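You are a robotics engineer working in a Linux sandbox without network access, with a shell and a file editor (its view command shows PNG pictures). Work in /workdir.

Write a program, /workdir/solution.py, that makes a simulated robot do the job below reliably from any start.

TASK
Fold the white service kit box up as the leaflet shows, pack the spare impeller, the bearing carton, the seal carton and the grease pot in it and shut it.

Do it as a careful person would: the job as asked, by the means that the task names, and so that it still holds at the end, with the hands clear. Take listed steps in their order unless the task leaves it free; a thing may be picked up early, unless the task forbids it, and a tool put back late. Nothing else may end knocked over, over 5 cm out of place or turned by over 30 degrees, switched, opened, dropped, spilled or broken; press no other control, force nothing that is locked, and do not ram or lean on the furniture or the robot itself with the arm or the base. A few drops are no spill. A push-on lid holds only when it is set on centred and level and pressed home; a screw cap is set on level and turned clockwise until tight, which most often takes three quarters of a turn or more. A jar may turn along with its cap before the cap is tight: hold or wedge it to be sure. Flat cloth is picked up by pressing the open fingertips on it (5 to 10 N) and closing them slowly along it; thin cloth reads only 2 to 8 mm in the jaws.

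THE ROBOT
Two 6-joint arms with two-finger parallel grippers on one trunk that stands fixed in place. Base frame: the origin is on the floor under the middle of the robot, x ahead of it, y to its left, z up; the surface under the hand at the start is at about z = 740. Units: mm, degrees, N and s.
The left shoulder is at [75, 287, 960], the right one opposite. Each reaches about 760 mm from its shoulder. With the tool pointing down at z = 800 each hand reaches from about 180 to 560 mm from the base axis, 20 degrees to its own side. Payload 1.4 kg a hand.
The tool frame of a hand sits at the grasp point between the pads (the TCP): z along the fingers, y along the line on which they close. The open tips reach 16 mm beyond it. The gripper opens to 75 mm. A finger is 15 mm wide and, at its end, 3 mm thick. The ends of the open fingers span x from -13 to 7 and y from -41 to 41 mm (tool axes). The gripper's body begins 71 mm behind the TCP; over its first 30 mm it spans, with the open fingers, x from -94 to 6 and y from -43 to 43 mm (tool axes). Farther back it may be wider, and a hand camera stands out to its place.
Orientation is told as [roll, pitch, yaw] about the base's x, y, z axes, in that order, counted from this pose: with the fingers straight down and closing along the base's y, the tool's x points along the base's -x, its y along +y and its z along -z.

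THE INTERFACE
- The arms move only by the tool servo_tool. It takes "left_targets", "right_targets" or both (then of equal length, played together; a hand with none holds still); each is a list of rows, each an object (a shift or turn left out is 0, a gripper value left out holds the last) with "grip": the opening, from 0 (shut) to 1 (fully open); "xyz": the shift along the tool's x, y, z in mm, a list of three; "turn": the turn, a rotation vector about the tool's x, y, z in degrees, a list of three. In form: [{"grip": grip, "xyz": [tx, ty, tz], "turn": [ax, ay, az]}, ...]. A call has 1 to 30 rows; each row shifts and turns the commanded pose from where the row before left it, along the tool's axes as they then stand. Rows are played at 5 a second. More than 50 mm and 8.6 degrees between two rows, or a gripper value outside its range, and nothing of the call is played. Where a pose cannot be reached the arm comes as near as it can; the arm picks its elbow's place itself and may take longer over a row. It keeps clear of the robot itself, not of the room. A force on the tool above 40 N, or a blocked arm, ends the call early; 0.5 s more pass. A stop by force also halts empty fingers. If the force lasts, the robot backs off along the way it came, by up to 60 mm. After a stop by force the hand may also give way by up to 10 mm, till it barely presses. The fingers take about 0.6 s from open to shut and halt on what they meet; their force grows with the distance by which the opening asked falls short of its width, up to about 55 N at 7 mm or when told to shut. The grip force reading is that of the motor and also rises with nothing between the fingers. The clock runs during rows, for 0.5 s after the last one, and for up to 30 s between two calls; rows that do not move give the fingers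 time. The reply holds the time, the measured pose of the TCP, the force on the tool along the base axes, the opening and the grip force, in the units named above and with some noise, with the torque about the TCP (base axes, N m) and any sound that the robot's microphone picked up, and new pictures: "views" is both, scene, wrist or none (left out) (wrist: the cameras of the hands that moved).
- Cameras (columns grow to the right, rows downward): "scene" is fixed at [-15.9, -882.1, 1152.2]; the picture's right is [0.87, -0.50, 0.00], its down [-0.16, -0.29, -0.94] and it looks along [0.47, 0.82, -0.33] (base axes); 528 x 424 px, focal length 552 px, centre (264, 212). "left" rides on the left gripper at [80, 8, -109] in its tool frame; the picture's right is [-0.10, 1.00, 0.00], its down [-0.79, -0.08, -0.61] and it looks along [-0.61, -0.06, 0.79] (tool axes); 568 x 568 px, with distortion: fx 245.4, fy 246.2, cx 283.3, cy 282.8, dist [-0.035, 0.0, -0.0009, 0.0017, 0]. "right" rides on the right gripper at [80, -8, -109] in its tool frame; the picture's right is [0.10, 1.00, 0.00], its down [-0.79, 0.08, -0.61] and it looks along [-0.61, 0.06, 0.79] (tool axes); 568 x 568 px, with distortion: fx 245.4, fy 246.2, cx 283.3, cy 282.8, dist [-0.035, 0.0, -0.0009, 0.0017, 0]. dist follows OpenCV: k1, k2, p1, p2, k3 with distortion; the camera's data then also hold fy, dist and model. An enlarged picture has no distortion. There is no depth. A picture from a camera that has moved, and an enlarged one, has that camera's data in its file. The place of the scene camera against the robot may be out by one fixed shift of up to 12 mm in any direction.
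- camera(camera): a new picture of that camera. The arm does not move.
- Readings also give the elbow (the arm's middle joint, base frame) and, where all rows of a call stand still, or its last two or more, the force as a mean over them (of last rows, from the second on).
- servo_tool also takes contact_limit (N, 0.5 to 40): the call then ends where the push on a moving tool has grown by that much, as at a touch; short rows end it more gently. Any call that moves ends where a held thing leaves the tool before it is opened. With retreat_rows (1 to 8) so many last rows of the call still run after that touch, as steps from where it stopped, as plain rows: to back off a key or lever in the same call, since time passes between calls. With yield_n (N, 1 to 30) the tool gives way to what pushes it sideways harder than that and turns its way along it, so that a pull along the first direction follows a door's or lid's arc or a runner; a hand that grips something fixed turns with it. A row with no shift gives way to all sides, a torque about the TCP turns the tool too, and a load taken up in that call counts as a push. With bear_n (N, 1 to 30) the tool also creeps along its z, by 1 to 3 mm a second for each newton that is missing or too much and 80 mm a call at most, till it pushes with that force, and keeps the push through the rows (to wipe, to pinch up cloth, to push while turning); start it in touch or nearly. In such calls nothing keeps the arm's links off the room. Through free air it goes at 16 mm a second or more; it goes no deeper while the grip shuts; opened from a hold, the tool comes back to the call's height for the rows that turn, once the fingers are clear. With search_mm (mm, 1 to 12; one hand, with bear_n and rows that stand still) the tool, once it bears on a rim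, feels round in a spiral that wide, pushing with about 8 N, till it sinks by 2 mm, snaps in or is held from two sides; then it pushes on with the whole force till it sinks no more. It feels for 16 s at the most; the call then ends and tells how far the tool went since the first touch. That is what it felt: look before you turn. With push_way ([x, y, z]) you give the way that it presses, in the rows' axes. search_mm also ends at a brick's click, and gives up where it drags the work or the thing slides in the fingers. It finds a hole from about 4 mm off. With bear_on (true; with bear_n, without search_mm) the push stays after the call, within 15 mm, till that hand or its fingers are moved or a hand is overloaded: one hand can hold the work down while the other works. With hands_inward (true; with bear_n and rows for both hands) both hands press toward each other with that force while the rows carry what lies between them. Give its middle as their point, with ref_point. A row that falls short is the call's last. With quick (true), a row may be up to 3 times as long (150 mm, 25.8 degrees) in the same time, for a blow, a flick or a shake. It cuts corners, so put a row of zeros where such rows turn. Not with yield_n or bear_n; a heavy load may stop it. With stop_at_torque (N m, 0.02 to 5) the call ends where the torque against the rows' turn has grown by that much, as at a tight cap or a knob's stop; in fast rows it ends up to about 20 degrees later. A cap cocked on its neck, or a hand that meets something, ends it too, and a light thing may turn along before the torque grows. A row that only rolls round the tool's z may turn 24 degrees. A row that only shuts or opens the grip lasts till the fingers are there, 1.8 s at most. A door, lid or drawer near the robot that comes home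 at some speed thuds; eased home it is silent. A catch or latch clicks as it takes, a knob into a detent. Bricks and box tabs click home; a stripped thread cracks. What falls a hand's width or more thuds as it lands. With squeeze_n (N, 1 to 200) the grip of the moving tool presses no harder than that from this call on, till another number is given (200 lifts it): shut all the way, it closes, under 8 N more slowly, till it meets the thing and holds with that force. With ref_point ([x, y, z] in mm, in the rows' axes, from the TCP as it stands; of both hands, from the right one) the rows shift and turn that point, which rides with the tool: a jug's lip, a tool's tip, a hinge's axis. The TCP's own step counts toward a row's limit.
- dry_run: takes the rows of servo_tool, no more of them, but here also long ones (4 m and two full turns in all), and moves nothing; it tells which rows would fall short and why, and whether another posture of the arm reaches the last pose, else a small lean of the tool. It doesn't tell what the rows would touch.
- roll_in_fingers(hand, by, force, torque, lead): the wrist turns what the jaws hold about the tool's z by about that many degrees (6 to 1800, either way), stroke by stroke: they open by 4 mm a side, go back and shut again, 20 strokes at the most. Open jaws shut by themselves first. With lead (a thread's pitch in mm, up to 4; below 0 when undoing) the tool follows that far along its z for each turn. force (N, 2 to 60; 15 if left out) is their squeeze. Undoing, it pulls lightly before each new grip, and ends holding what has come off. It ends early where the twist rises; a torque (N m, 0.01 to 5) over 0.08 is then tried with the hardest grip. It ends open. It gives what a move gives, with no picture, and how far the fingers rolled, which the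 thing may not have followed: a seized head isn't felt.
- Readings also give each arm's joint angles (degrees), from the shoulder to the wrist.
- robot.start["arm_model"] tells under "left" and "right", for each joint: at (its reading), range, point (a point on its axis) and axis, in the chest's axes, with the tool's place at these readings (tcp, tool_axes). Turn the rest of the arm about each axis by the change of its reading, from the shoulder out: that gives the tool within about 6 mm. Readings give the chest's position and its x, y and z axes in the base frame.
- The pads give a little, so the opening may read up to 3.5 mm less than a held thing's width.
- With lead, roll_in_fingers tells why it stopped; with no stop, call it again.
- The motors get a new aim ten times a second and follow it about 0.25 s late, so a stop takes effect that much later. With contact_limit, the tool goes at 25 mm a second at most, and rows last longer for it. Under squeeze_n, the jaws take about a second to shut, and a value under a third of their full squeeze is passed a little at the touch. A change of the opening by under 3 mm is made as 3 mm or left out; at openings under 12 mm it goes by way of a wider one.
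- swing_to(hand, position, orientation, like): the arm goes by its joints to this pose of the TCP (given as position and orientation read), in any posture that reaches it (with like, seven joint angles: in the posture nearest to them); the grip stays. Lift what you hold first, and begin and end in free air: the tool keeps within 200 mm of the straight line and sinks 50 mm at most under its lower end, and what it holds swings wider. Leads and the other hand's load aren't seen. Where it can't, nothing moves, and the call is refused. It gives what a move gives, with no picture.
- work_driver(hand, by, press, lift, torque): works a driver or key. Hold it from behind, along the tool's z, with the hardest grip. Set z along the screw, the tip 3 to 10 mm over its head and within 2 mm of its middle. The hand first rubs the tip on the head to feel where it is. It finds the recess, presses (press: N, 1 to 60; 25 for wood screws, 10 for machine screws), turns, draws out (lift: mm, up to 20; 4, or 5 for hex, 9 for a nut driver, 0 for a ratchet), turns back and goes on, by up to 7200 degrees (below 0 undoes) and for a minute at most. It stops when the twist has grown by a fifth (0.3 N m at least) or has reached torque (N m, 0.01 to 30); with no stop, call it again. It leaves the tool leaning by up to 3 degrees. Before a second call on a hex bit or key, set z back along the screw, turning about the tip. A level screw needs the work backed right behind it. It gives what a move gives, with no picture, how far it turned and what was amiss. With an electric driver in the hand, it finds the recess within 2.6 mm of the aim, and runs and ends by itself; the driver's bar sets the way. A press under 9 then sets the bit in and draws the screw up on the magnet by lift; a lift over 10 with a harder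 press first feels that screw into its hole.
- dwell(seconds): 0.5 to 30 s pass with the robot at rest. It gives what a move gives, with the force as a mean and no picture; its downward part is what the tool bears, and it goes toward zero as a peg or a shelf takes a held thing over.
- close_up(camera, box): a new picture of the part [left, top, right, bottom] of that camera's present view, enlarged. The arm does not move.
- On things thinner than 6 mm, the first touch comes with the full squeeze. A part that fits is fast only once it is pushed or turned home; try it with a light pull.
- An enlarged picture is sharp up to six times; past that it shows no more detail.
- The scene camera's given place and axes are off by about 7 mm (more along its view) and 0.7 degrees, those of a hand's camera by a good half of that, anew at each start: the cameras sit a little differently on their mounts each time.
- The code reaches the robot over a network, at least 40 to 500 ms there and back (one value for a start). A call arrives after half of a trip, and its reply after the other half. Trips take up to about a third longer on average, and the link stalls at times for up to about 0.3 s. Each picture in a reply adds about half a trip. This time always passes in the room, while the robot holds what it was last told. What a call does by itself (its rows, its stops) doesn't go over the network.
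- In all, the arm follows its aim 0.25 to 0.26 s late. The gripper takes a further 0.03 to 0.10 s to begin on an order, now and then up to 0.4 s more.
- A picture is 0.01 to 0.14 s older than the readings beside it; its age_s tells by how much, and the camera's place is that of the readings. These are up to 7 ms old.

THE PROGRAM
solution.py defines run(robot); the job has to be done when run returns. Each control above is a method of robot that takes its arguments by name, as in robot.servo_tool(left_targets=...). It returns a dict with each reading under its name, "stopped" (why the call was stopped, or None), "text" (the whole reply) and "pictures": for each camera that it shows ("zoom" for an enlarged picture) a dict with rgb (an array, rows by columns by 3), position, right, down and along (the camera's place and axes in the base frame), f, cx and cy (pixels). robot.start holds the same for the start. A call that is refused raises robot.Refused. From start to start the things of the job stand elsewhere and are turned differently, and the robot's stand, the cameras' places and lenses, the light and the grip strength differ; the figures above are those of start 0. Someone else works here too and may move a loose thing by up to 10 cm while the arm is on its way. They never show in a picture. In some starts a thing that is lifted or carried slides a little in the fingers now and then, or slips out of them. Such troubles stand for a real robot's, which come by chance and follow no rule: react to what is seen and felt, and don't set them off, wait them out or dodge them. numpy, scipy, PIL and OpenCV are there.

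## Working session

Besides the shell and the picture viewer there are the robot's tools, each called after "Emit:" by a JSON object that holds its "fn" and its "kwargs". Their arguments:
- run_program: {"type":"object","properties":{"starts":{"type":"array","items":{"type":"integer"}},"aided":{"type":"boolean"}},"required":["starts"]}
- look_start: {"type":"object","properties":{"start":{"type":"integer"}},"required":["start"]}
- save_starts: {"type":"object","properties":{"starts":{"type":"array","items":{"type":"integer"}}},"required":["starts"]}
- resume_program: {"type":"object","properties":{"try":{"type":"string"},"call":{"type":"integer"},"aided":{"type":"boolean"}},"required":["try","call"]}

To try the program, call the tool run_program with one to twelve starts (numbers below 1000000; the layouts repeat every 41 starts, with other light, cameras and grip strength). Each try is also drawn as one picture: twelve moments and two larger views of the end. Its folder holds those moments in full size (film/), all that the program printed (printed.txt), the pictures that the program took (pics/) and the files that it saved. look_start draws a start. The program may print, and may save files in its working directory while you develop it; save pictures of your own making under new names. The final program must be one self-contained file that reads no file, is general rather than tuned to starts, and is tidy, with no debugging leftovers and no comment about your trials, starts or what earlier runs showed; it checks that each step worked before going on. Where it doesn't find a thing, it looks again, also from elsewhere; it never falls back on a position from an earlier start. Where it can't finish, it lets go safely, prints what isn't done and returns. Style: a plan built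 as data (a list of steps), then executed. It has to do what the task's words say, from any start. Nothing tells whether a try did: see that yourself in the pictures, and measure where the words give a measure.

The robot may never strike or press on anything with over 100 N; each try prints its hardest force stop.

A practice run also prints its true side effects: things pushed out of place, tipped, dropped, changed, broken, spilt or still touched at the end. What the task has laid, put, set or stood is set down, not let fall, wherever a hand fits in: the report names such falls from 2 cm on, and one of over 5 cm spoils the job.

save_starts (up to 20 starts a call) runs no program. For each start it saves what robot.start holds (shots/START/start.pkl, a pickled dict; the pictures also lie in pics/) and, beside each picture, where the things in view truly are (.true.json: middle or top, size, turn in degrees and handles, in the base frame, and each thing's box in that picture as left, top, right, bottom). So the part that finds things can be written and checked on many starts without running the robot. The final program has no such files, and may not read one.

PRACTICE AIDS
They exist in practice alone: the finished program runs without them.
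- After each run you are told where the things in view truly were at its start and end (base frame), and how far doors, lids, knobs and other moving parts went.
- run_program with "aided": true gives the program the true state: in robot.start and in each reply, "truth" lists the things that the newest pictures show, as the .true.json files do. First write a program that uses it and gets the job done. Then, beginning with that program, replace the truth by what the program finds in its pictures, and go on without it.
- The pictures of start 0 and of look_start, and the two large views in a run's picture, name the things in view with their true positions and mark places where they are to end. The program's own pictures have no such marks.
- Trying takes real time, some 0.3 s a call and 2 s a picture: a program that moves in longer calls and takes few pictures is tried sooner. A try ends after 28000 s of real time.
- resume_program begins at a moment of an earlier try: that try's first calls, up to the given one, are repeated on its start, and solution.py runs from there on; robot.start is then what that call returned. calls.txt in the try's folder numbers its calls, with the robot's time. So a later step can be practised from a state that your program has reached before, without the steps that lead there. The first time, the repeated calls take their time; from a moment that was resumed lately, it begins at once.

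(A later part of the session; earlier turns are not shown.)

```bash
cd /workdir; cat src/p2_sight.py
```

```text
# --------------------------------------------------------------------------- seeing

def rim_samples():
    """Points along the panels' rims: place, outward normal, panel and whether the rim is cut."""
    rims = []
    for i, panel in enumerate(PANELS):
        for k, (a, b) in enumerate(zip(panel.corners, np.roll(panel.corners, -1, 0))):
            rims.append((a, b, panel.normals[k], i, k not in panel.creases))
    for s in (-1, 1):
        rims.append(([36 * s, -77.1, CARD / 2], [70 * s, -77.1, CARD / 2], -Y, 0, True))
    samples = []
    for a, b, normal, i, cut in rims:
        a, b = np.array(a, float), np.array(b, float)
        count = int((norm(b - a) - 3) / 5)
        for t in (np.arange(count) + 0.8) / (count + 0.6):
            p = a + (b - a) * t
            on_tab = PANELS[i].name == "inner wall" and p[1] < -192 and 33 < abs(p[0]) < 73
            if not on_tab:
                samples.append((p, normal, i, cut))
    return [np.array(column) for column in zip(*samples)]


def lineage():
    """For each panel, the creases that move it."""
    table = np.zeros((len(PANELS), len(PANELS)), bool)
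    for i, panel in enumerate(PANELS[1:], 1):
        table[i] = table[INDEX[panel.parent]]
        table[i, i] = True
    return table


RIM, RIM_NORMAL, RIM_PANEL, RIM_CUT = rim_samples()
MOVED_BY = lineage()


def tints(rgb):
    """Colours as red against green, blue against green and brightness, in logarithms."""
    red, green, blue = parts(np.log(rgb + 6))
    return np.stack([red - green, blue - green, (red + green + blue) / 3], -1)


COLOURS = {     # tests on a pixel's tints, counted from those of the table
    "table": lambda red, blue, light: (abs(red) < 0.08) & (abs(blue) < 0.08) & (abs(light + 0.12) < 0.58),
    "card": lambda red, blue, light: (abs(red - 0.17) < 0.15) & (abs(blue + 0.19) < 0.17) & (red - blue > 0.15) & (light > -0.2),
    "black": lambda red, blue, light: (light + blue - red < -0.75) & (abs(red - 0.1) < 0.25) & (blue > -0.4),
    "green": lambda red, blue, light: (red < -0.2) & (blue < -0.25),
    "orange": lambda red, blue, light: (red > 0.4) & (blue < -0.5),
    "red": lambda red, blue, light: (red > 0.5) & (blue > -0.4)}


class View:
    """A picture with its camera's place."""

    def __init__(self, picture):
        self.rgb = np.asarray(picture["rgb"], np.float32)
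        self.eye = np.array(picture["position"], float)
        self.axes = np.c_[picture["right"], picture["down"], picture["along"]]
        self.focal = np.array([picture["f"], picture.get("fy", picture["f"])])
        self.centre = np.array([picture["cx"], picture["cy"]])
        self.dist = picture.get("dist", [0] * 5)
        self.size = np.array(self.rgb.shape[1::-1])
        self.arms = None        # the pixels that the arms may cover
        self.source = None      # the camera's name, the link angles and the camera's stated mount
        self.table = None       # the table's tints in this camera
        self.masks = {}

    @cached_property
    def red(self):
        return gaussian_filter(self.rgb[..., 0], 0.6)

    @cached_property
    def bright(self):
        return max(np.percentile(self.red, 97), 120)

    def mask(self, colour):
        if colour not in self.masks:
            shades = tints(cv2.GaussianBlur(self.rgb, (0, 0), 0.8)) - self.table
            self.masks.update({name: test(*parts(shades)) for name, test in COLOURS.items()})
        return self.masks[colour]

    def at(self, image, points):
        """An image's values where these points show, and 0 where they don't."""
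        pixels = np.clip(self.project(points) + 0.5, 0, self.size - 1).astype(int)
        return image[pixels[..., 1], pixels[..., 0]] * self.shows(points)

    def table_tints(self):
        """The table is the bluest large thing ahead of the robot."""
        points = grid(range(340, 700, 10), range(-500, 500, 10), TABLE)
        rgb = np.stack([self.at(self.rgb[..., k], points).ravel() for k in range(3)], 1)
        shades = tints(rgb[rgb.max(1) > 80])
        blue = shades[:, 1] - shades[:, 0]
        return np.median(shades[(blue >= np.percentile(blue, 70)) & (blue <= np.percentile(blue, 95))], 0)

    def project(self, points):
        d = (points - self.eye) @ self.axes
        x, y = parts(d[..., :2] / np.maximum(d[..., 2:], 1))
        k1, k2, p1, p2, _ = self.dist
        rr = np.minimum(x * x + y * y, 4)
        gain = 1 + k1 * rr + k2 * rr * rr
        bent = [x * gain + 2 * p1 * x * y + p2 * (rr + 2 * x * x), y * gain + p1 * (rr + 2 * y * y) + 2 * p2 * x * y]
        return np.stack(bent, -1) * self.focal + self.centre

    def rays(self, pixels):
        matrix = np.array([[self.focal[0], 0, self.centre[0]], [0, self.focal[1], self.centre[1]], [0, 0, 1]])
        xy = cv2.undistortPoints(np.array(pixels, float).reshape(-1, 1, 2), matrix, np.array(self.dist, float))[:, 0]
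        return np.c_[xy, np.ones(len(xy))] @ self.axes.T

    def on_level(self, pixels, z):
        rays = self.rays(pixels)
        return self.eye + rays * ((z - self.eye[2]) / rays[:, 2:])

    def shows(self, points, border=0):
        d, pixels = points - self.eye, self.project(points)
        ahead = d @ self.axes[:, 2] > np.maximum(20, 0.5 * norm(d))
        return ahead & (pixels > border).all(-1) & (pixels < self.size - 1 - border).all(-1)

    def mark_arms(self, segments, cell=8):
        pixels = grid(*(np.arange(cell / 2, size + cell / 2, cell) for size in self.size[::-1]), 0)[..., 1::-1]
        rays = unit(self.rays(pixels))
        lengths = (self.eye[2] - TABLE) / np.maximum(-rays[:, 2:], 0.25)
        ends = self.eye + np.stack([35 * rays, lengths * rays], 1)
        covered = (segment_gaps(ends[:, None, None], segments) < RADII + 4).any((1, 2)).reshape(pixels.shape[:2])
        self.arms = covered.repeat(cell, 0).repeat(cell, 1)[:self.size[1], :self.size[0]]

    def window(self, points, spare):
        """The square part of the picture that shows these points with some mm to spare."""
        pixels = np.clip(self.project(points[:, None] + spare * np.r_[np.eye(3), -np.eye(3)]).reshape(-1, 2), 0, self.size)
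        width = np.clip(np.ptp(pixels, axis=0).max(), 95, self.size.min())
        corner = np.clip((pixels.min(0) + pixels.max(0) - width) / 2, 0, self.size - width)
        return [*corner, *corner + width]


def search_box(views, box, xs, ys, yaws):
    """The place, among these, at which the box's shape covers the most card and the least table."""
    flat = grid(range(-168, 169, 24), range(-216, 370, 24), CARD / 2).reshape(-1, 3)
    gaps = Box((0, 0, 0), 0 * box.angles).distances(flat + TABLE * Z)
    inside = np.array([box.point(p, PANELS[i].name) for p, i in zip(flat, gaps.argmin(0))])[gaps.min(0) < 0]
    around = box.point(grid(range(-180, 181, 20), range(-230, 380, 20), 0).reshape(-1, 3))
    around = around[abs(box.distances(around).min(0) - 20) < 12]
    places = grid(xs, ys, yaws).reshape(-1, 3)
    scores = np.zeros(len(places))
    for view in views:
        evidence = cv2.GaussianBlur(view.mask("card") - view.mask("table").astype(np.float32), (0, 0), 2)
        bare = around[np.isinf(box.hits(view.eye, around)).all(0)]
        local, signs = box.local(np.r_[inside, bare]), np.r_[np.ones(len(inside)), -2 * np.ones(len(bare))]
        for yaw in yaws:
            chosen = places[:, 2] == yaw
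            points = local @ turn(Z, yaw).T + (places[chosen] * [1, 1, 0] + TABLE * Z)[:, None]
            scores[chosen] += view.at(evidence, points) @ signs
    return places[scores.argmax()]


def find_box(views, box, yaws, reach=220):
    """The box's rough place, from a coarse search and a finer one."""
    steps = np.arange(-reach, reach + 1, 20)
    x, y, yaw = search_box(views, box, box.place[0] + steps, box.place[1] + steps, yaws)
    steps = np.arange(-4, 5)
    return search_box(views, box, x + 5 * steps, y + 5 * steps, yaw + 1.5 * steps)


def bare_table(views, points):
    """Whether any of the views shows the table at these points."""
    return np.any([view.at(view.mask("table"), points) for view in views], 0)


def find_bench(views, box):
    """Find the table's near edge and the leaflet's foot where the bare table ends."""
    cell = 4
    points = grid(np.arange(100, 1000, cell), np.arange(-640, 641, cell), TABLE)
    blank = box.distances(points.reshape(-1, 3)).min(0).reshape(points.shape[:2]) < 8
    bare = bare_table(views, points)
    share = bare[:, abs(points[0, :, 1]) < 480].mean(1)
    edge = max(range(6, 80), key=lambda i: share[i:i + 3].sum() - share[i - 6:i].sum())
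    half = LEAFLET_WIDTH / 2
    outside = np.r_[grid((-18, -6), np.linspace(-half, half, 20), 0).reshape(-1, 3),
                    grid((10, 30, 50), (-half - 10, half + 10), 0).reshape(-1, 3)]
    inside = grid((6, 20, 50), np.linspace(8 - half, half - 8, 20), 0).reshape(-1, 3)
    places, best = grid(np.arange(480, 860, cell), np.arange(-300, 301, 10), TABLE).reshape(-1, 3), (-np.inf,)
    for yaw in range(-30, 31, 2):
        cells = ((places[:, None] + np.r_[outside, inside] @ turn(Z, yaw).T - points[0, 0]) / cell + 0.5).astype(int)
        free = (bare | blank)[np.minimum(cells[..., 0], len(bare) - 1), cells[..., 1]]
        scores = free[:, :len(outside)].sum(1) - free[:, len(outside):].sum(1)
        best = max(best, (scores.max(), *places[scores.argmax(), :2], yaw))
    roomy = cv2.erode(bare.astype(np.uint8), np.ones((21, 21)), borderValue=0)[::6, ::6] > 0
    return Bench(points[edge, 0, 0], np.array(best[1:], float), points[::6, ::6][roomy])


def find_item(views, item, bench, box):
    """Where the views agree on a patch of the item's colour and size on table or card, or None."""
    cell = 4
    points = grid(np.arange(bench.edge - 60, 900, cell), np.arange(-700, 701, cell), TABLE + (item.foot + item.height) / 2)
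    distance = norm(grid(range(-14, 15), range(-14, 15), 0)) * cell
    disc, ring = (part / part.sum() for part in (distance < 0.45 * item.width, abs(distance - item.width / 2 - 22) < 6))
    scores = 0
    for view in views:
        own, table, card = (view.at(view.mask(colour) & ~view.arms, points).astype(np.float32) for colour in (item.colour, "table", "card"))
        patch = np.maximum(cv2.filter2D(own, -1, disc - 1.5 * ring), 0)
        scores += patch * cv2.filter2D(table + card, -1, ring) - 0.5 * cv2.filter2D(table, -1, disc)
    borne = (points[..., 0] > bench.edge) | (abs(box.local(points)[..., :2]) < PANEL["base"].outline.max(0)).all(-1)
    hopeful = (scores > 0.15) & borne & (bench.leaflet_room(points) > 0)
    points, scores = points[hopeful], scores[hopeful]
    standing = [box.corners([name])[:, 2].max() > TABLE + 12 for name in INDEX]
    scores[(box.distances(points)[standing] < 0.4 * item.width).any(0)] *= 0.1      # shadows lie there
    for place in item.missed:
        scores[norm(points - place) < 30] *= 0.3
    return points[scores.argmax()] * [1, 1, 0] + TABLE * Z if len(points) else None


def fit_item(view, item):
    """Fit an item's outline to a patch of its colour near where it should be; None if that fails."""
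    view, scale = copy(view), view.focal[0] / norm(item.place - view.eye)
    ring = item.place + np.array([(45 * cosd(a), 45 * sind(a), 0) for a in range(0, 360, 5)])
    shade = (tints(view.rgb) - view.table * [1, 1, 0]) @ [-1, 1, 1]
    around = np.percentile(view.at(shade, ring), 60)
    for lighter in (0.2, -0.05, 0.45, 0.7) if item.colour == "black" else (0.2,):       # black is told from what lies round it
        view.table, view.masks = np.r_[view.table[:2], around + lighter], {}
        patch = (view.mask(item.colour) & ~view.arms).astype(np.uint8)
        patch = cv2.morphologyEx(patch, cv2.MORPH_OPEN, np.ones((int(scale) + 1,) * 2))
        for gap in (10, 2):
            count, labels, stats, middles = cv2.connectedComponentsWithStats(cv2.dilate(patch, np.ones((int(gap * scale),) * 2)))
            off = norm(middles - view.project(item.place + Z * item.height / 2)) / scale
            near = [k for k in range(1, count) if off[k] < 45 and stats[k, cv2.CC_STAT_AREA] > ((10 + gap) * scale) ** 2]
            for group in [near] * (len(near) > 1) + near:
                seen = fit_outline(view, item, np.argwhere(np.isin(labels, group) & (patch > 0))[:, ::-1])
                if seen is not None:
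                    return seen
    return None


def fit_outline(view, item, pixels):
    """The item as it has to lie for its outline to wrap these pixels, or None if it can't."""
    scale, ways = view.focal[0] / norm(item.place - view.eye), np.array([(cosd(a), sind(a)) for a in range(0, 360, 10)])
    extents = (pixels @ ways.T).max(0)

    def placed(x):
        return replace(item, place=np.array([x[0], x[1], item.place[2]]), yaw=x[2])

    def misses(x):
        return ((view.project(placed(x).corners()) @ ways.T).max(0) - extents) / scale - x[3]

    middle = view.on_level(pixels.mean(0), item.place[2] + item.height / 2)[0]
    fit = min((least_squares(misses, [*middle[:2], yaw, 0], loss="soft_l1") for yaw in (1, 31, 61)), key=lambda fit: fit.cost)
    return placed(fit.x) if abs(fit.x[3]) < 3.5 and np.std(fit.fun) < 2.5 else None


@dataclass
class Rims:
    """Points of the panels' rims that a picture should show."""
    index: np.ndarray
    points: np.ndarray
    out: np.ndarray         # the way off the panel
    along: np.ndarray
    thickness: np.ndarray   # of the cut face as seen, mm
    lit: np.ndarray         # whether the panel's face looks up, and so is brighter than all beside it


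def visible_rims(view, box, chosen):
    """Those of the chosen rim points at which the shade should change."""
    index = np.flatnonzero(chosen)
    panels, cut = RIM_PANEL[index], RIM_CUT[index]
    turns = box.turns[panels]
    points, out = apply(turns, RIM[index]) + box.shifts[panels], apply(turns, RIM_NORMAL[index])
    inner = np.sign(((view.eye - box.shifts) * box.turns[:, :, 2]).sum(1))[:, None]
    faces = box.turns[:, :, 2] * inner
    points = points + (faces[panels] - out * inner[panels] * ~cut[:, None]) * CARD / 2
    sight, distance = unit(view.eye - points), norm(view.eye - points)
    facing, thickness = (sight * faces[panels]).sum(1), np.maximum((sight * out).sum(1), 0) * CARD * cut
    seen = view.shows(points, 8) & (facing > 0.17) & ~view.at(view.arms, points)
    seen &= box.hits(view.eye, points - 2 * out).min(0) > 1 - 2 / distance
    behind = box.hits(view.eye, points + 3.5 * unit(out - sight * (sight * out).sum(1)[:, None]))
    unlike = np.isinf(behind.min(0)) | (abs(faces[behind.argmin(0), 2] - faces[panels, 2]) > 0.5)
    seen &= unlike | (thickness * view.focal[0] / distance > 0.9) | (cut & (panels == 0))
    return Rims(*(a[seen] for a in (index, points, out, cross(turns[:, :, 2], out), thickness, faces[panels, 2] > 0.8)))


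def rim_steps(view, rims, reach):
    """Look across each rim for the change of shade: pixel normal, offset of the change and whether there is one.

    The picture gets darker where a cut face begins, or brighter where it ends."""
    pixels = view.project(rims.points)
    tangent = unit(view.project(rims.points + rims.along) - pixels)
    normal = tangent[:, ::-1] * [1, -1]
    normal *= np.sign(((view.project(rims.points + rims.out) - pixels) * normal).sum(1))[:, None]
    span = int(np.ceil(reach.max())) + 2
    offsets = np.arange(-2 * span, 2 * span + 1) / 2

    def drops(skip):
        spots = pixels[:, None] + normal[:, None] * (offsets + skip[:, None])[..., None]
        red = np.mean([map_coordinates(view.red, parts(spots + way * tangent[:, None])[::-1], order=1, mode="nearest") for way in (-1.5, 0, 1.5)], 0)
        return (red[:, :-4] - red[:, 4:]) / (np.maximum(red[:, :-4], red[:, 4:]) + 20), red[:, :-4]

    (darker, inner), (beyond, _) = drops(0 * rims.thickness), drops(rims.thickness * view.focal[0] / norm(rims.points - view.eye))
    step = np.where(rims.lit[:, None], darker * (inner > 0.55 * view.bright), np.maximum(darker, 0) - np.minimum(beyond, 0))
    offsets = offsets[2:-2]
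    best = (np.minimum(step, 0.3 + 0.1 * step) * np.exp(-(offsets / reach[:, None]) ** 2)
            * (abs(offsets) <= reach[:, None])).argmax(1)
    rows = np.arange(len(best))
    for _ in range(2):
        best = np.clip(best, 1, len(offsets) - 2)
        best = best - 1 + np.stack([step[rows, best + k] for k in (-1, 0, 1)]).argmax(0)
    best = np.clip(best, 1, len(offsets) - 2)
    a, b, c = (step[rows, best + k] for k in (-1, 0, 1))
    return normal, offsets[best] + np.clip(0.25 * (a - c) / (a - 2 * b + c - 1e-6), -0.5, 0.5), b > np.where(rims.lit, 0.1, 0.07)


def moved_rims(creases):
    return MOVED_BY[:, [INDEX[name] for name in creases]].any(1)[RIM_PANEL]


def rim_score(views, box, creases):
    """How well the rims that these creases move match the pictures."""
    score = 0.0
    for view in views:
        rims = visible_rims(view, box, moved_rims(creases))
        if len(rims.index):
            reach = np.maximum(2, 2.2 * view.focal[0] / norm(rims.points - view.eye))
            _, offset, found = rim_steps(view, rims, reach)
            score += (found * np.clip(1.1 - 0.5 * (offset / reach) ** 2, 0, 1) - 0.45).sum()
            score -= (view.at(view.mask("table"), rims.points - 6 * rims.out) * np.where(rims.lit, 1, 0.3)).sum()
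    return score


def find_shape(views, boxes, creases):
    """Starting from each of these shapes, turn crease after crease to where the most rim shows.

    A crease is also turned against its parent's, which shifts the panels beyond it without turning them."""
    moves = []
    for turns in (np.arange(-120, 121, 3), np.arange(-6, 6.1, 1.5)):
        for name in sorted(creases, key=INDEX.get):
            parent = PANEL[name].parent
            moves.append(({name: 1}, turns))
            if parent in creases and PANEL[name].axis @ PANEL[parent].axis > 0.9 and min(PANEL[name].width, PANEL[parent].width) > 20:
                moves.append(({parent: -1, name: 1}, np.arange(-12, 12.1, 1.5)))
    found = []
    for start in boxes:
        def score(bent, names):
            return rim_score(views, bent, names) - np.minimum(((bent.angles - start.angles) / 10) ** 2, 7).sum()
        box = start
        for senses, turns in moves:
            shapes = ({name: box.angle(name) + sense * by for name, sense in senses.items()} for by in turns)
            box = max([box] + [box.folded(shape) for shape in shapes if all(-22 < angle < 122 for angle in shape.values())],
                      key=lambda bent: score(bent, senses))
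        found.append((score(box, creases), box))
    return max(found, key=lambda entry: entry[0])[1]


ARM_SPREAD = [0.6, 0.7, 0.8, 1.8, 1.5, 2.8,     # joint offsets, degrees
              2, 2, 2, 0.4, 0.6,                # shift and tilt of the shoulder
              3, 3, 3.5, 0.3, 0.3, 0.3]         # shift and turn of the camera on its mount
SLOT = {"left": slice(0, 17), "right": slice(17, 34), "scene": slice(34, 40)}
PLACE, ANGLES = slice(40, 43), slice(43, 43 + len(PANELS))
SHOULDER_TILT = -0.9                            # degrees about y
FINGER_WINDOW = (170, 130, 400, 360)            # where a hand's camera shows its fingertips
SILHOUETTE_TIP = np.array([3.7, FULL_OPENING / 2 + 2.5, TIP])


class Belief:
    """A Kalman filter over the errors of the arms and cameras and the state of the box."""

    def __init__(self):
        self.x = np.zeros(ANGLES.stop)
        self.x[[SLOT[hand].start + 10 for hand in HANDS]] = SHOULDER_TILT
        self.cov = np.diag(np.r_[ARM_SPREAD * 2, [9] * 3, [0.7] * 3, [8, 8, 3], [0.03] * len(PANELS)] ** 2)

    @property
    def box(self):
        return Box(self.x[PLACE], self.x[ANGLES])

    def loosen(self, index, value, spread):
        if value is not None:
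            self.x[index] = value
        self.cov[index, :] = self.cov[:, index] = 0
        self.cov[index, index] = spread ** 2

    def expect(self, name, angle, spread):
        self.loosen(ANGLES.start + INDEX[name], angle, spread)

    def nudged(self, shift, yaw):
        """The box may have slid by about this much."""
        self.cov[PLACE, PLACE] += np.diag([shift, shift, yaw]) ** 2

    def true_capsules(self, hand, q, opening):
        """The room that an arm fills when its links stand at the angles q, offsets aside."""
        errors = self.x[SLOT[hand]]
        segments = arm_capsules(hand, q + errors[:6], opening) - shoulder(hand)
        return shoulder(hand) + errors[6:9] + segments @ spin([*errors[9:11], 0]).T

    def true_pose(self, hand, q, x=None):
        """Where the tool is when the links stand at the angles q, offsets aside."""
        errors = (self.x if x is None else x)[SLOT[hand]]
        p, axes = chain(hand, q + errors[:6])[:2]
        tilt = spin([*errors[9:11], 0])
        return shoulder(hand) + errors[6:9] + tilt @ (p - shoulder(hand)), tilt @ axes

    def link_angles(self, hand, p, axes):
        """The inverse of true_pose."""
        errors = self.x[SLOT[hand]]
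        tilt = spin([*errors[9:11], 0])
        return joints_for(hand, shoulder(hand) + (p - shoulder(hand) - errors[6:9]) @ tilt, tilt.T @ axes) - errors[:6]

    def camera(self, name, q, mount, x):
        """A camera's true place and axes; mount is its stated pose on the tool or in the room."""
        errors = x[SLOT[name]][-6:]
        p, axes = (np.zeros(3), np.eye(3)) if name == "scene" else self.true_pose(name, q, x)
        return p + axes @ (mount[0] + errors[:3]), axes @ spin(errors[3:]) @ mount[1]

    def absorb(self, jacobian, prior, change, information):
        """Take in a fit whose parameters had this prior covariance and moved by `change`."""
        gain = self.cov @ jacobian.T
        self.x += gain @ np.linalg.solve(prior, change)
        self.cov -= gain @ np.linalg.solve(np.eye(len(prior)) + information @ prior, information) @ gain.T
        self.cov = (self.cov + self.cov.T) / 2

    def see_fingers(self, views):
        """The two open fingertips, which stay dark in a hand's own pictures whatever lies behind, tell how its camera sits."""
        local = copy(views[0])
        hand, _, mount = local.source
        dark = np.mean([view.rgb.max(2) < 100 for view in views], 0) > 0.7
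        labels = cv2.connectedComponents(cv2.morphologyEx(dark.astype(np.uint8), cv2.MORPH_OPEN, np.ones((5, 5))))[1]

        def pixels(x):
            errors = x[SLOT[hand]][-6:]
            local.eye, local.axes = mount[0] + errors[:3], spin(errors[3:]) @ mount[1]
            return local.project(SILHOUETTE_TIP * [[1, -1, 1], [1, 1, 1]]).ravel()

        found, middle = [], local.size[0] // 2
        for half, left in ((labels[:, :middle], 0), (labels[:, middle:], middle)):
            root = half[-5][half[-5] > 0]
            if not len(root):
                return False
            rows, columns = np.nonzero(half == np.bincount(root).argmax())
            found += [columns[rows <= rows.min() + 4].mean() + left, rows.min() - 0.5]
        miss = found - pixels(self.x)
        jacobian = np.array([pixels(self.x + 0.01 * e) - pixels(self.x) for e in np.eye(len(self.x))]).T * 100
        total = jacobian @ self.cov @ jacobian.T + np.eye(4) * 1.5 ** 2
        if miss @ np.linalg.solve(total, miss) > 25:
            return False
        gain = self.cov @ jacobian.T @ np.linalg.inv(total)
        self.x += gain @ miss
        self.cov -= gain @ jacobian @ self.cov
        return True

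    def see_box(self, view, unsure=()):
        """Fit the box's rims to a picture, but for those that unsure creases move.

        Returns the share of them that was found, or None if hardly any is in view."""
        name, q, mount = view.source
        eye, axes = self.camera(name, q, mount, self.x)
        jacobian = np.zeros((9 + len(PANELS), len(self.x)))
        jacobian[6:, PLACE.start:] = np.eye(3 + len(PANELS))
        for i in range(SLOT[name].start, SLOT[name].stop):
            moved = self.camera(name, q, mount, self.x + 0.01 * np.eye(len(self.x))[i])
            jacobian[:6, i] = np.r_[moved[0] - eye, rotvec(moved[1] @ axes.T)] * 100
        noise = np.r_[[0.5] * 3, [0.12] * 3, [0.02] * 3, [0.02] * len(PANELS)] ** 2
        prior = jacobian @ self.cov @ jacobian.T + np.diag(noise)
        start = np.r_[np.zeros(6), self.x[PLACE.start:]]
        y, spread, inverse = start.copy(), prior, np.linalg.inv(prior)
        for share in (0.3, 0.4, 0.5, 0.6, 1, 1, 1):
            view.eye, view.axes = eye + y[:3], spin(y[3:6]) @ axes
            box = Box(y[6:9], y[9:])
            rims = visible_rims(view, box, ~moved_rims(unsure))
            index, points = rims.index, rims.points
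            if len(index) < 12:
                return None
            pixels = view.project(points)
            gradient = np.stack([view.project(points + 0.1 * e) - pixels for e in np.eye(3)], -1) * 10
            motion = np.einsum("nij,nkj->nki", gradient, self.rim_motion(view, box, index, points))
            tangent = unit(view.project(points + rims.along) - pixels)
            across = np.einsum("nki,ni->nk", motion, tangent[:, ::-1] * [1, -1])
            doubt = np.sqrt(np.einsum("nk,kl,nl->n", across, spread, across))
            scale = np.maximum(norm(gradient[:, 0]), 1)
            normal, offset, found = rim_steps(view, rims, np.clip(2.5 * doubt + 1.5 * scale, 3, 45))
            across = np.einsum("nki,ni->nk", motion, normal)
            sigma = scale * np.where(RIM_CUT[index], np.where(rims.lit, 0.9, 1.4), 2.5)
            move = np.zeros(len(y))
            for width in (3, 1.5, 0.8, 0.5, 0.4):
                miss = (offset - across @ move) / (0.5 * sigma + 0.5 * doubt * max(width - 0.5, 0))
                weight = found / sigma ** 2 / (1 + miss ** 2) ** 2
                information = across.T @ (across * weight[:, None])
                move = np.linalg.solve(information + inverse, across.T @ (weight * offset) + inverse @ (start - y))
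            y += move
            spread = (1 - share) ** 2 * spread + np.linalg.inv(information + inverse)
        good = found & (abs(offset - across @ move) < 0.9 * sigma)
        view.marks = points, good, index, offset / scale
        worth = np.where(RIM_CUT[index], 1, 0.25)       # a crease shows only where the light falls well
        if worth @ good >= max(10, 0.45 * worth.sum()):
            self.absorb(jacobian, prior, y - start, information)
        return worth @ good / worth.sum() if worth.sum() > 15 else None

    @staticmethod
    def rim_motion(view, box, index, points):
        """How rim points move against the camera with each parameter of the fit."""
        count, degree = len(points), np.pi / 180
        hinges = np.array([box.point(panel.hinge, panel.name) for panel in PANELS])
        axes = np.array([box.way(panel.axis, panel.name) for panel in PANELS])
        return np.concatenate([
            np.broadcast_to(-np.eye(3), (count, 3, 3)),
            -cross(np.eye(3)[None], (points - view.eye)[:, None]) * degree,
            np.broadcast_to(np.eye(3)[:2], (count, 2, 3)),
            cross(Z, points - box.origin)[:, None] * degree,
            cross(axes[None], points[:, None] - hinges) * degree * MOVED_BY[RIM_PANEL[index]][..., None]], 1)
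```

```bash
cd /workdir; cat src/p3_motion.py
```

```text
# --------------------------------------------------------------------------- moving

LEAST_GAP = 9.0     # mm between the two arms


@dataclass
class Aim:
    """A wish for one hand: its point `at` (tool frame) is at p and exerts this force and torque."""
    p: np.ndarray
    axes: np.ndarray
    opening: float
    at: np.ndarray = field(default_factory=lambda: TIP * Z)
    force: np.ndarray = field(default_factory=lambda: np.zeros(3))
    torque: np.ndarray = field(default_factory=lambda: np.zeros(3))
    bite: float = 0.0       # the fingers are told to close this much farther than `opening`
    shape: dict = field(default_factory=dict)       # the creases' angles expected by then
    touching: tuple = ()    # the panels that the fingers may touch
    item: Item = None       # the thing that the fingers are after
    alone: bool = False     # whether the other hand has left by then

    @property
    def tcp(self):
        return self.p - apply(self.axes, self.at)

    def shifted(self, by):
        return replace(self, p=self.p + by)

    def eased(self):
        return replace(self, force=np.zeros(3), torque=np.zeros(3))

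    def backed(self, by):
        """The same pose drawn back along the fingers, without force."""
        return self.eased().shifted(-by * self.axes[:, 2])

    def toward(self, other, share):
        def mix(name):
            return getattr(self, name) + (getattr(other, name) - getattr(self, name)) * share
        axes = self.axes @ spin(rotvec(self.axes.T @ other.axes) * share)
        return Aim(mix("p"), axes, mix("opening"), mix("at"), mix("force"), mix("torque"), mix("bite"))


def other(hand):
    return HANDS[1 - HANDS.index(hand)]


def watch_post(hand):
    """Where a hand is clear of the work and has the whole box in view."""
    s = side_of(hand)
    return Aim(np.array([280, -320.0 * s, 1000]), turn(Z, 15 * s) @ turn(X, 32 * s) @ DOWN @ turn(Y, -25), FULL_OPENING, 0 * Z)


def stacked(aims):
    """Many aims as one, with arrays for its numbers."""
    return Aim(*(np.array([getattr(aim, name) for aim in aims], float) for name in ("p", "axes", "opening", "at", "force", "torque")))


def soft_min(margins):
    return -6 * np.log(sum(np.exp(-np.maximum(margin, -600) / 6) for margin in margins))


@dataclass
class Option:
    """One way to make a move, with a score that grows with its margins."""
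    score: float
    margin: float
    hand: str
    way: tuple
    aims: list


class Rig:
    """The robot with what is believed about it: moves are wished in true coordinates."""

    def __init__(self, robot):
        self.robot, self.reply, self.belief = robot, robot.start, Belief()
        self.command, self.wished, self.heading, self.aim, self.grip = {}, {}, {}, {}, {}
        self.bench, self.items = None, deepcopy(KIT)
        self.held = {}          # by hand, the aim at which it took the thing that it holds
        self.rehearsing = False
        self.attempt = 0        # how often the present step has been tried before
        self.heard = ""
        self.caution = {"other arm": 0, "body": 0}      # mm kept in addition from what the robot has refused to come near
        self.adrift = set()     # hands whose commanded pose is known only roughly
        for hand in HANDS:
            self.forget_command(hand)
            self.grip[hand] = FULL_OPENING
        self.first = {}         # the cameras' first views, which tell how each sits and tints
        for camera, picture in robot.start["pictures"].items():
            self.first[camera] = self.view(camera, picture=picture)

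    @property
    def box(self):
        return self.belief.box

    @property
    def spare(self):
        """The least margin with which a way of doing a thing is taken."""
        return -2 - 0.5 * min(self.attempt, 4)

    # readings

    def read_pose(self, hand):
        angles = Rotation.from_euler("xyz", self.reply[hand + "_orientation"], degrees=True)
        return np.array(self.reply[hand + "_position"], float), angles.as_matrix() @ DOWN

    def opening(self, hand):
        return self.reply[hand + "_gripper_width"]

    def felt(self, hand):
        """The force with which the tool pushes on its surroundings."""
        return -np.array(self.reply[hand + "_wrist_force"], float)

    def link_angles(self, hand):
        """The joint readings corrected for flex and backlash."""
        q = joints_for(hand, *self.read_pose(hand))
        links, lead = chain(hand, q), joints_for(hand, *self.command[hand]) - q
        band = friction(links)
        load = weight_torque(links) - (lead - np.clip(lead, -band, band)) * STIFFNESS
        return q + FLEX * load - BACKLASH * np.clip(lead / 0.3, -1, 1)

    def pose(self, hand):
        return self.belief.true_pose(hand, self.link_angles(hand))

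    def where(self, hand, at=None):
        p, axes = self.pose(hand)
        return p + axes @ (self.aim[hand].at if at is None else at)

    def here(self, hand):
        """An aim for the pose that the hand has now, without any force."""
        return Aim(self.where(hand), self.pose(hand)[1], self.opening(hand), self.aim[hand].at, bite=self.aim[hand].bite)

    def capsules(self, hand):
        return self.belief.true_capsules(hand, self.link_angles(hand), self.opening(hand))

    # pictures

    def view(self, camera, window=None, picture=None):
        """A picture, or an enlarged part of one, with its camera's true pose."""
        if picture is None and window is None:
            picture = self.robot.camera(camera=camera)["pictures"][camera]
        elif picture is None:
            picture = self.robot.close_up(camera=camera, box=[int(c) for c in window])["pictures"]["zoom"]
        view = View(picture)
        p, axes = (np.zeros(3), np.eye(3)) if camera == "scene" else self.read_pose(camera)
        q = None if camera == "scene" else self.link_angles(camera)
        view.source = camera, q, (axes.T @ (view.eye - p), axes.T @ view.axes)
        view.eye, view.axes = self.belief.camera(*view.source, self.belief.x)
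        view.table = self.first[camera].table if camera in self.first else view.table_tints()
        view.mark_arms(np.array([self.capsules(hand) for hand in HANDS]))
        return view

    def close_view(self, camera, points, spare):
        """An enlarged picture of these points."""
        lens = copy(self.first[camera])
        lens.eye, lens.axes = self.belief.camera(camera, self.link_angles(camera) if camera in HANDS else None, lens.source[2], self.belief.x)
        return self.view(camera, lens.window(points, spare))

    def look(self, hand):
        """Refine the box's place against a hand; if it isn't made out from there, another camera has to show it in its place."""
        share = self.belief.see_box(self.view(hand))
        if share is not None and share < 0.4:
            views = (self.close_view(camera, self.box.corners(), 20) for camera in (other(hand), "scene"))
            if not any((self.belief.see_box(view) or 0) > 0.45 for view in views):
                raise Trouble("the box is not where it was")

    # commands

    def forget_command(self, hand, command=None):
        """Start afresh from where the hand is; the robot now commands this pose, or else the measured one."""
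        self.command[hand] = command or self.read_pose(hand)
        self.wished[hand], self.heading[hand] = joints_for(hand, *self.command[hand]), np.zeros(6)
        bite = self.aim[hand].bite if hand in self.aim else 0
        p, axes = self.pose(hand)
        self.aim[hand] = Aim(p + axes[:, 2] * TIP, axes, self.opening(hand), bite=bite)

    def posture(self, hand, aim):
        """The link angles for an aim, their chain, and the joint torques that its push takes."""
        q = self.belief.link_angles(hand, aim.tcp, aim.axes)
        links = chain(hand, q)
        return q, links, apply(cross(links[2], aim.p[..., None, :] - links[3]), aim.force) / 1000 + apply(links[2], aim.torque)

    def command_for(self, hand, aim):
        """The pose to command so that the soft, sticky joints bring the tool to the aim."""
        q, links, push = self.posture(hand, aim)
        self.heading[hand] = np.clip(self.heading[hand] + (q - self.wished[hand]) / 0.15, -1, 1)
        self.wished[hand] = q
        lead = friction(links) * self.heading[hand] - RESTING_BIAS + push / STIFFNESS
        q = q - FLEX * (weight_torque(links) - push) + BACKLASH * np.clip(lead / 0.3, -1, 1) + lead
        if joint_room(q) < -6:
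            raise Trouble(f"the {hand} arm can't reach {aim.p.round()}")
        return chain(hand, np.clip(q, LIMITS[:, 0] + 0.3, LIMITS[:, 1] - 0.3))[:2]

    def move(self, paths, step=10.0, swing=4.0, rest=0, rows_per_call=30, **options):
        """Lead hands through lists of aims, with at most `step` mm and `swing` degrees to a row."""
        saved = dict(self.wished), dict(self.heading)
        poses = {hand: [] for hand in paths}
        last = dict(self.aim)
        try:
            for stage in zip(*paths.values()):
                count = 1
                for hand, aim in zip(paths, stage):
                    before = last[hand]
                    count = max(count, norm(aim.tcp - before.tcp) / step, norm(aim.force - before.force) / 4,
                                norm(rotvec(before.axes.T @ aim.axes)) / swing, abs(aim.opening - before.opening) / 25)
                count = int(np.ceil(count - 1e-3))
                for hand, aim in zip(paths, stage):
                    between = [last[hand].toward(aim, k / count) for k in range(1, count + 1)]
                    poses[hand] += [(*self.command_for(hand, a), max(a.opening - a.bite, 0)) for a in between]
                    last[hand] = aim
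        except Trouble:
            self.wished, self.heading = saved
            raise
        self.aim = last
        self.play({hand: path + path[-1:] * rest for hand, path in poses.items()}, rows_per_call, **options)

    def play(self, poses, rows_per_call, persist=False, **options):
        """Send commanded poses as rows; with persist, go on when the card slips from the fingers."""
        rows, stages = {hand: [] for hand in poses}, []
        before = dict(self.command)
        for k, stage in enumerate(zip(*poses.values())):
            steps = {hand: (p - self.command[hand][0], rotvec(self.command[hand][1].T @ axes))
                     for hand, (p, axes, _) in zip(poses, stage)}
            count = int(max(max(norm(shift) / 49, norm(angle) / 8.5) for shift, angle in steps.values())) + 1
            stages += [k] * count
            for hand, (p, axes, grip) in zip(poses, stage):
                (shift, angle), now = steps[hand], self.command[hand][1]
                for _ in range(count):
                    row = {"xyz": (now.T @ shift / count).tolist(), "turn": (angle / count).tolist()}
                    if abs(grip - self.grip[hand]) > 0.05:
                        row["grip"], self.grip[hand] = float(np.clip(grip / FULL_OPENING, 0, 1)), grip
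                    rows[hand].append(row)
                    now = now @ spin(angle / count)
                self.command[hand] = p, axes
        for first in range(0, len(stages), rows_per_call):
            targets = {hand + "_targets": part[first:first + rows_per_call] for hand, part in rows.items()}
            self.reply = self.robot.servo_tool(**targets, **options)
            stop, short = self.reply["stopped"], "short" in self.reply["text"]
            self.heard += " ".join(re.findall(r"heard:.*", self.reply["text"]))
            if not stop and not short:
                continue
            self.adrift.update(HANDS if stop else poses)
            self.caution = {name: room + 8 * (name in self.reply["text"]) for name, room in self.caution.items()}
            row = re.search(r"row (\d+)", stop or self.reply["text"])
            k = stages[first + int(row.group(1)) - 1] if row else stages[first]
            if persist and "left the tool" in (stop or ""):
                count = len(poses[hand]) - k
                left = {h: poses[h][k:] if h in poses else [(*before[h], self.grip[h])] * count for h in HANDS}
                self.command = {h: self.read_pose(h) for h in HANDS}
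                self.grip.update(dict.fromkeys(poses, -1))
                return self.play(left, rows_per_call, persist - 1, **options)
            for hand in HANDS if stop else poses:
                self.forget_command(hand, None if stop else poses[hand][k - 1][:2] if k else before[hand])
                self.grip[hand] = -1
            raise Trouble(stop or "a move fell short")

    def wait(self, seconds):
        self.reply = self.robot.dwell(seconds=seconds)

    def go(self, hand, *aims, **options):
        self.move({hand: list(aims)}, **options)

    def pinch(self, hand, aim, squeeze):
        """Shut the fingers on card, wait until they are there, and feel that it is between them."""
        for rest in (3, 2, 2):
            self.go(hand, aim, rest=rest, squeeze_n=squeeze)
            if self.opening(hand) < aim.opening + 1:
                break
        if not 0.3 * aim.opening < self.opening(hand) < aim.opening + 5:
            raise Trouble("the card is not flat in the fingers")

    def track(self, hand, aims, most=30, free=np.zeros(3), **options):
        """Go from aim to aim against a load that is only roughly known, making up for what the hand was off, except along `free`."""
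        trim = np.zeros(3)
        for aim in aims:
            self.go(hand, aim.shifted(trim), **options)
            off = aim.p - self.where(hand)
            trim = trim + 0.7 * (off - free * (off @ free))
            trim *= most / max(norm(trim), most)

    def land(self, aims):
        """Set fingertips down lightly at their aims, then press where they have come to rest."""
        self.move({hand: [aim.eased().shifted(10 * Z)] for hand, aim in aims.items()}, step=15)
        self.move({hand: [replace(aim.eased(), force=-2 * Z)] for hand, aim in aims.items()}, step=4, rest=1)
        off = {hand: self.where(hand) - aim.p for hand, aim in aims.items()}
        self.move({hand: [aim.shifted(off[hand])] for hand, aim in aims.items()})
        return off

    # travel through free air

    def room(self, hand, q, opening, others, box):
        """How far the arm at these sets of angles keeps from the robot, the table, the box and the leaflet."""
        segments = arm_capsules(hand, q, opening)
        points = beads(segments)
        balls = np.min([points[..., 2] - BEAD_RADII - TABLE - 10, self.bench.leaflet_room(points) - BEAD_RADII + 20,
                        box.clearances(points, BEAD_RADII, False)], 0)
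        return np.min([body_room(segments) - self.caution["body"], arm_gaps(segments, others) - 10 - self.caution["other arm"],
                       balls.min(-1), 4 * joint_room(q) + 10], 0)

    def route(self, hand, start, goal, opening):
        """Joint angles that lead from start to goal clear of everything."""
        others, box = self.capsules(other(hand)), self.box
        ends = np.array([start, goal])
        at_ends = np.maximum(self.room(hand, ends, opening, others, box) - 2, [-np.inf, -15])

        def clear(a, b):
            q = np.linspace(a, b, int(abs(b - a).max() / 2.5) + 2)
            need = (at_ends + abs(q[:, None] - ends).max(2) * 0.6).min(1)
            return (self.room(hand, q, opening, others, box) >= np.minimum(need, 22)).all()

        def raised(q, by):
            p, axes = chain(hand, q)[:2]
            return np.clip(joints_for(hand, p + by * Z, axes), LIMITS[:, 0] + 5, LIMITS[:, 1] - 5)

        if clear(start, goal):
            return [start, goal]
        random = np.random.default_rng(0)
        for attempt in range(150):
            lift, scatter = (30, 70, 120, 180)[attempt % 4], min(attempt // 4, 6) * np.array([4, 2, 2, 4, 4, 6])
            path = [start] + [raised(q + random.normal(size=6) * scatter, lift) for q in (start, goal)] + [goal]
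            if all(clear(a, b) for a, b in zip(path, path[1:])):
                return path
        raise Trouble(f"no free way for the {hand} arm")

    def travel(self, hand, aim):
        """Go to an aim through free air."""
        offsets = self.belief.x[SLOT[hand]][:6]
        if hand in self.adrift:
            self.forget_command(hand)
            with suppress(self.robot.Refused):
                self.reply = self.robot.swing_to(hand=hand, position=self.reply[hand + "_position"],
                                                 orientation=self.reply[hand + "_orientation"])
            self.adrift.discard(hand)
        start, goal = (np.clip(self.belief.link_angles(hand, a.tcp, a.axes), *LIMITS.T) for a in (self.aim[hand], aim))
        path = self.route(hand, start + offsets, goal + offsets, aim.opening)
        aims = []
        for a, b in zip(path, path[1:]):
            count = int(abs(b - a).max() / 5) + 1
            for k in range(1, count + 1):
                p, axes = self.belief.true_pose(hand, a + (b - a) * k / count - offsets)
                aims.append(replace(aim, p=p + axes @ aim.at, axes=axes))
        self.go(hand, *aims[:-1], aims[-1].toward(aim, 1), step=45, swing=8, rest=1)

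    def park(self, hand):
        if norm(self.aim[hand].tcp - watch_post(hand).tcp) > 1:
            self.travel(hand, watch_post(hand))

    def approach(self, hand, aim, sweep=None):
        """Travel to an aim; the other arm first makes way if it stands in the room needed."""
        sweep = self.sweep(hand, [aim]) if sweep is None else sweep
        if arm_room(sweep, self.capsules(other(hand))) < 35:
            self.park(other(hand))
        try:
            self.travel(hand, aim)
        except Trouble:
            self.park(other(hand))
            self.travel(hand, aim)

    # choosing among the ways to do a thing

    def filled(self, hand, aim):
        """The capsules that an arm fills at these aims, both truly and as commanded."""
        q, links, push = self.posture(hand, aim)
        commanded = q + push * (FLEX + 1 / STIFFNESS) + friction(links) * np.tanh(2 * push)
        return np.array([self.belief.true_capsules(hand, q, aim.opening), arm_capsules(hand, commanded, aim.opening)]), commanded

    def sweep(self, hand, aims):
        """The capsules that an arm fills on its way through these aims."""
        steps = aims[:1]
        for a, b in zip(aims, aims[1:]):
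            count = int(max(norm(b.tcp - a.tcp) / 30, norm(rotvec(a.axes.T @ b.axes)) / 13)) + 1
            steps += [a.toward(b, k / count) for k in range(1, count + 1)]
        return self.filled(hand, stacked(steps))[0]

    def margins(self, hand, aims, box):
        """By how much each aim keeps from each limit, in about comparable units."""
        aim = stacked(aims)
        q, links, push = self.posture(hand, aim)
        segments, commanded = self.filled(hand, aim)
        points = beads(segments[0])
        shaft = apply(points - aim.tcp[:, None], aim.axes[..., 2]) < -12
        card, things, groups = np.zeros(len(aims)), np.full(len(aims), np.inf), {}
        for k, one in enumerate(aims):
            groups.setdefault((tuple(one.shape.items()), one.touching, one.item), []).append(k)
        for (shape, touching, item), group in groups.items():
            bent, ignored = box.folded(dict(shape)), ON_FINGER[:, None] & np.isin(list(INDEX), touching)
            card[group] = np.where(shaft[group], bent.clearances(points[group], BEAD_RADII, ignored), np.inf).min(1)
            if item:
                rest = [thing.distances(points[group]) - BEAD_RADII for thing in self.items if thing.name != item.name and thing.place is not None]
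                things[group] = np.min([bent.clearances(points[group], BEAD_RADII, np.arange(len(PANELS)) == 0) + 6, *rest], (0, 2))
        return {
            "joints": np.minimum(joint_room(q), joint_room(commanded)),
            "load": 40 * (1 - abs(push) / MOST_TORQUE).min(1),
            "lag": (MOST_LAG - norm(chain(hand, commanded)[0] - links[0])) / 2,
            "body": (body_room(segments).min(0) - 6 - self.caution["body"]) / 1.5,
            "leaflet": (self.bench.leaflet_room(points) - BEAD_RADII).min(1) / 1.5,
            "table": 2 * (np.where(shaft, points[..., 2] - BEAD_RADII, np.inf).min(1) - TABLE),
            "edge": np.where(aim.force[:, 2] < -9, (aim.p[:, 0] - self.bench.edge - 15) / 1.5, np.inf),
            "card": 6 + 2 * card,
            "things": 3 + things}

    def rank(self, path, ways, hands=HANDS):
        """The feasible ways to call path(box, *way), as options with the best first."""
        box, options = self.box, []
        paths = [(way, path(box, *way)) for way in ways]
        if not paths:
            return []
        whole = stacked([aim for _, aims in paths for aim in aims])
        for hand in hands:
            reach = joint_room(self.belief.link_angles(hand, whole.tcp, whole.axes)).reshape(len(paths), -1).min(1)
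            chosen = [entry for entry, room in zip(paths, reach) if room > self.spare]
            for first in range(0, len(chosen), 100):
                batch = chosen[first:first + 100]
                margins = self.margins(hand, [aim for _, aims in batch for aim in aims], box)
                least = np.reshape(list(margins.values()), (len(margins), len(batch), -1)).min(2)
                options += [Option(score, worst, hand, *entry) for score, worst, entry in zip(soft_min(least), least.min(0), batch)
                            if worst > self.spare]
        return sorted(options, key=lambda option: -option.score)

    def choose(self, path, ways):
        """The hand and the way that suit a one-handed move best."""
        options = self.rank(path, ways)
        if not options:
            raise OutOfReach("neither arm can do that where things lie")
        if self.rehearsing:
            raise Rehearsed(options[0].margin)
        return options[0].hand, options[0].way

    def choose_pair(self, path, ways, helping, helps, margin):
        """The best hand and way for a move, and the best way for the other hand to help."""
        options, helps, best = self.rank(path, ways), list(helps), (-np.inf,)
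        least = LEAST_GAP + self.caution["other arm"]
        for hand in HANDS:
            workers = [option for option in options if option.hand == hand][:24]
            helpers = self.rank(helping, helps, [other(hand)]) if workers else []
            if not helpers:
                continue
            holds, scores = stacked([helper.aims[0] for helper in helpers]), np.array([helper.score for helper in helpers])
            posts, sweeps = self.filled(other(hand), holds)[0][1], {}
            for worker in workers:
                helped = [aim for aim in worker.aims if not aim.alone]
                sweep, joint = self.sweep(hand, helped), margin(stacked(helped), holds)
                hopeful = np.flatnonzero((joint > self.spare) & (soft_min([worker.score, scores, joint]) > best[0] + 0.3))
                nearest = sweep[1, np.argsort(norm(sweep[1, :, 0, 0] - holds.p.mean(0)))[[0, sweep.shape[1] // 3]]]
                gaps = arm_gaps(posts[hopeful, None], nearest, 2 * len(FINGER)).min(1) - least
                bounds = soft_min([worker.score, scores[hopeful], joint[hopeful], gaps / 2])
                for bound, k in sorted(zip(bounds[gaps > self.spare], hopeful[gaps > self.spare]), reverse=True)[:40]:
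                    if bound < best[0] + 0.3:
                        break
                    if k not in sweeps:
                        sweeps[k] = self.sweep(other(hand), helpers[k].aims)
                    gap = arm_room(sweep, sweeps[k]) - least
                    if gap > self.spare:
                        best = max(best, (soft_min([worker.score, scores[k], joint[k], gap / 2]),
                                          min(worker.margin, helpers[k].margin, joint[k], gap / 2), hand, worker.way, helpers[k].way))
        if len(best) == 1:
            raise OutOfReach("the arms can't do that together where the box lies")
        if self.rehearsing:
            raise Rehearsed(best[1])
        return best[2:]
```

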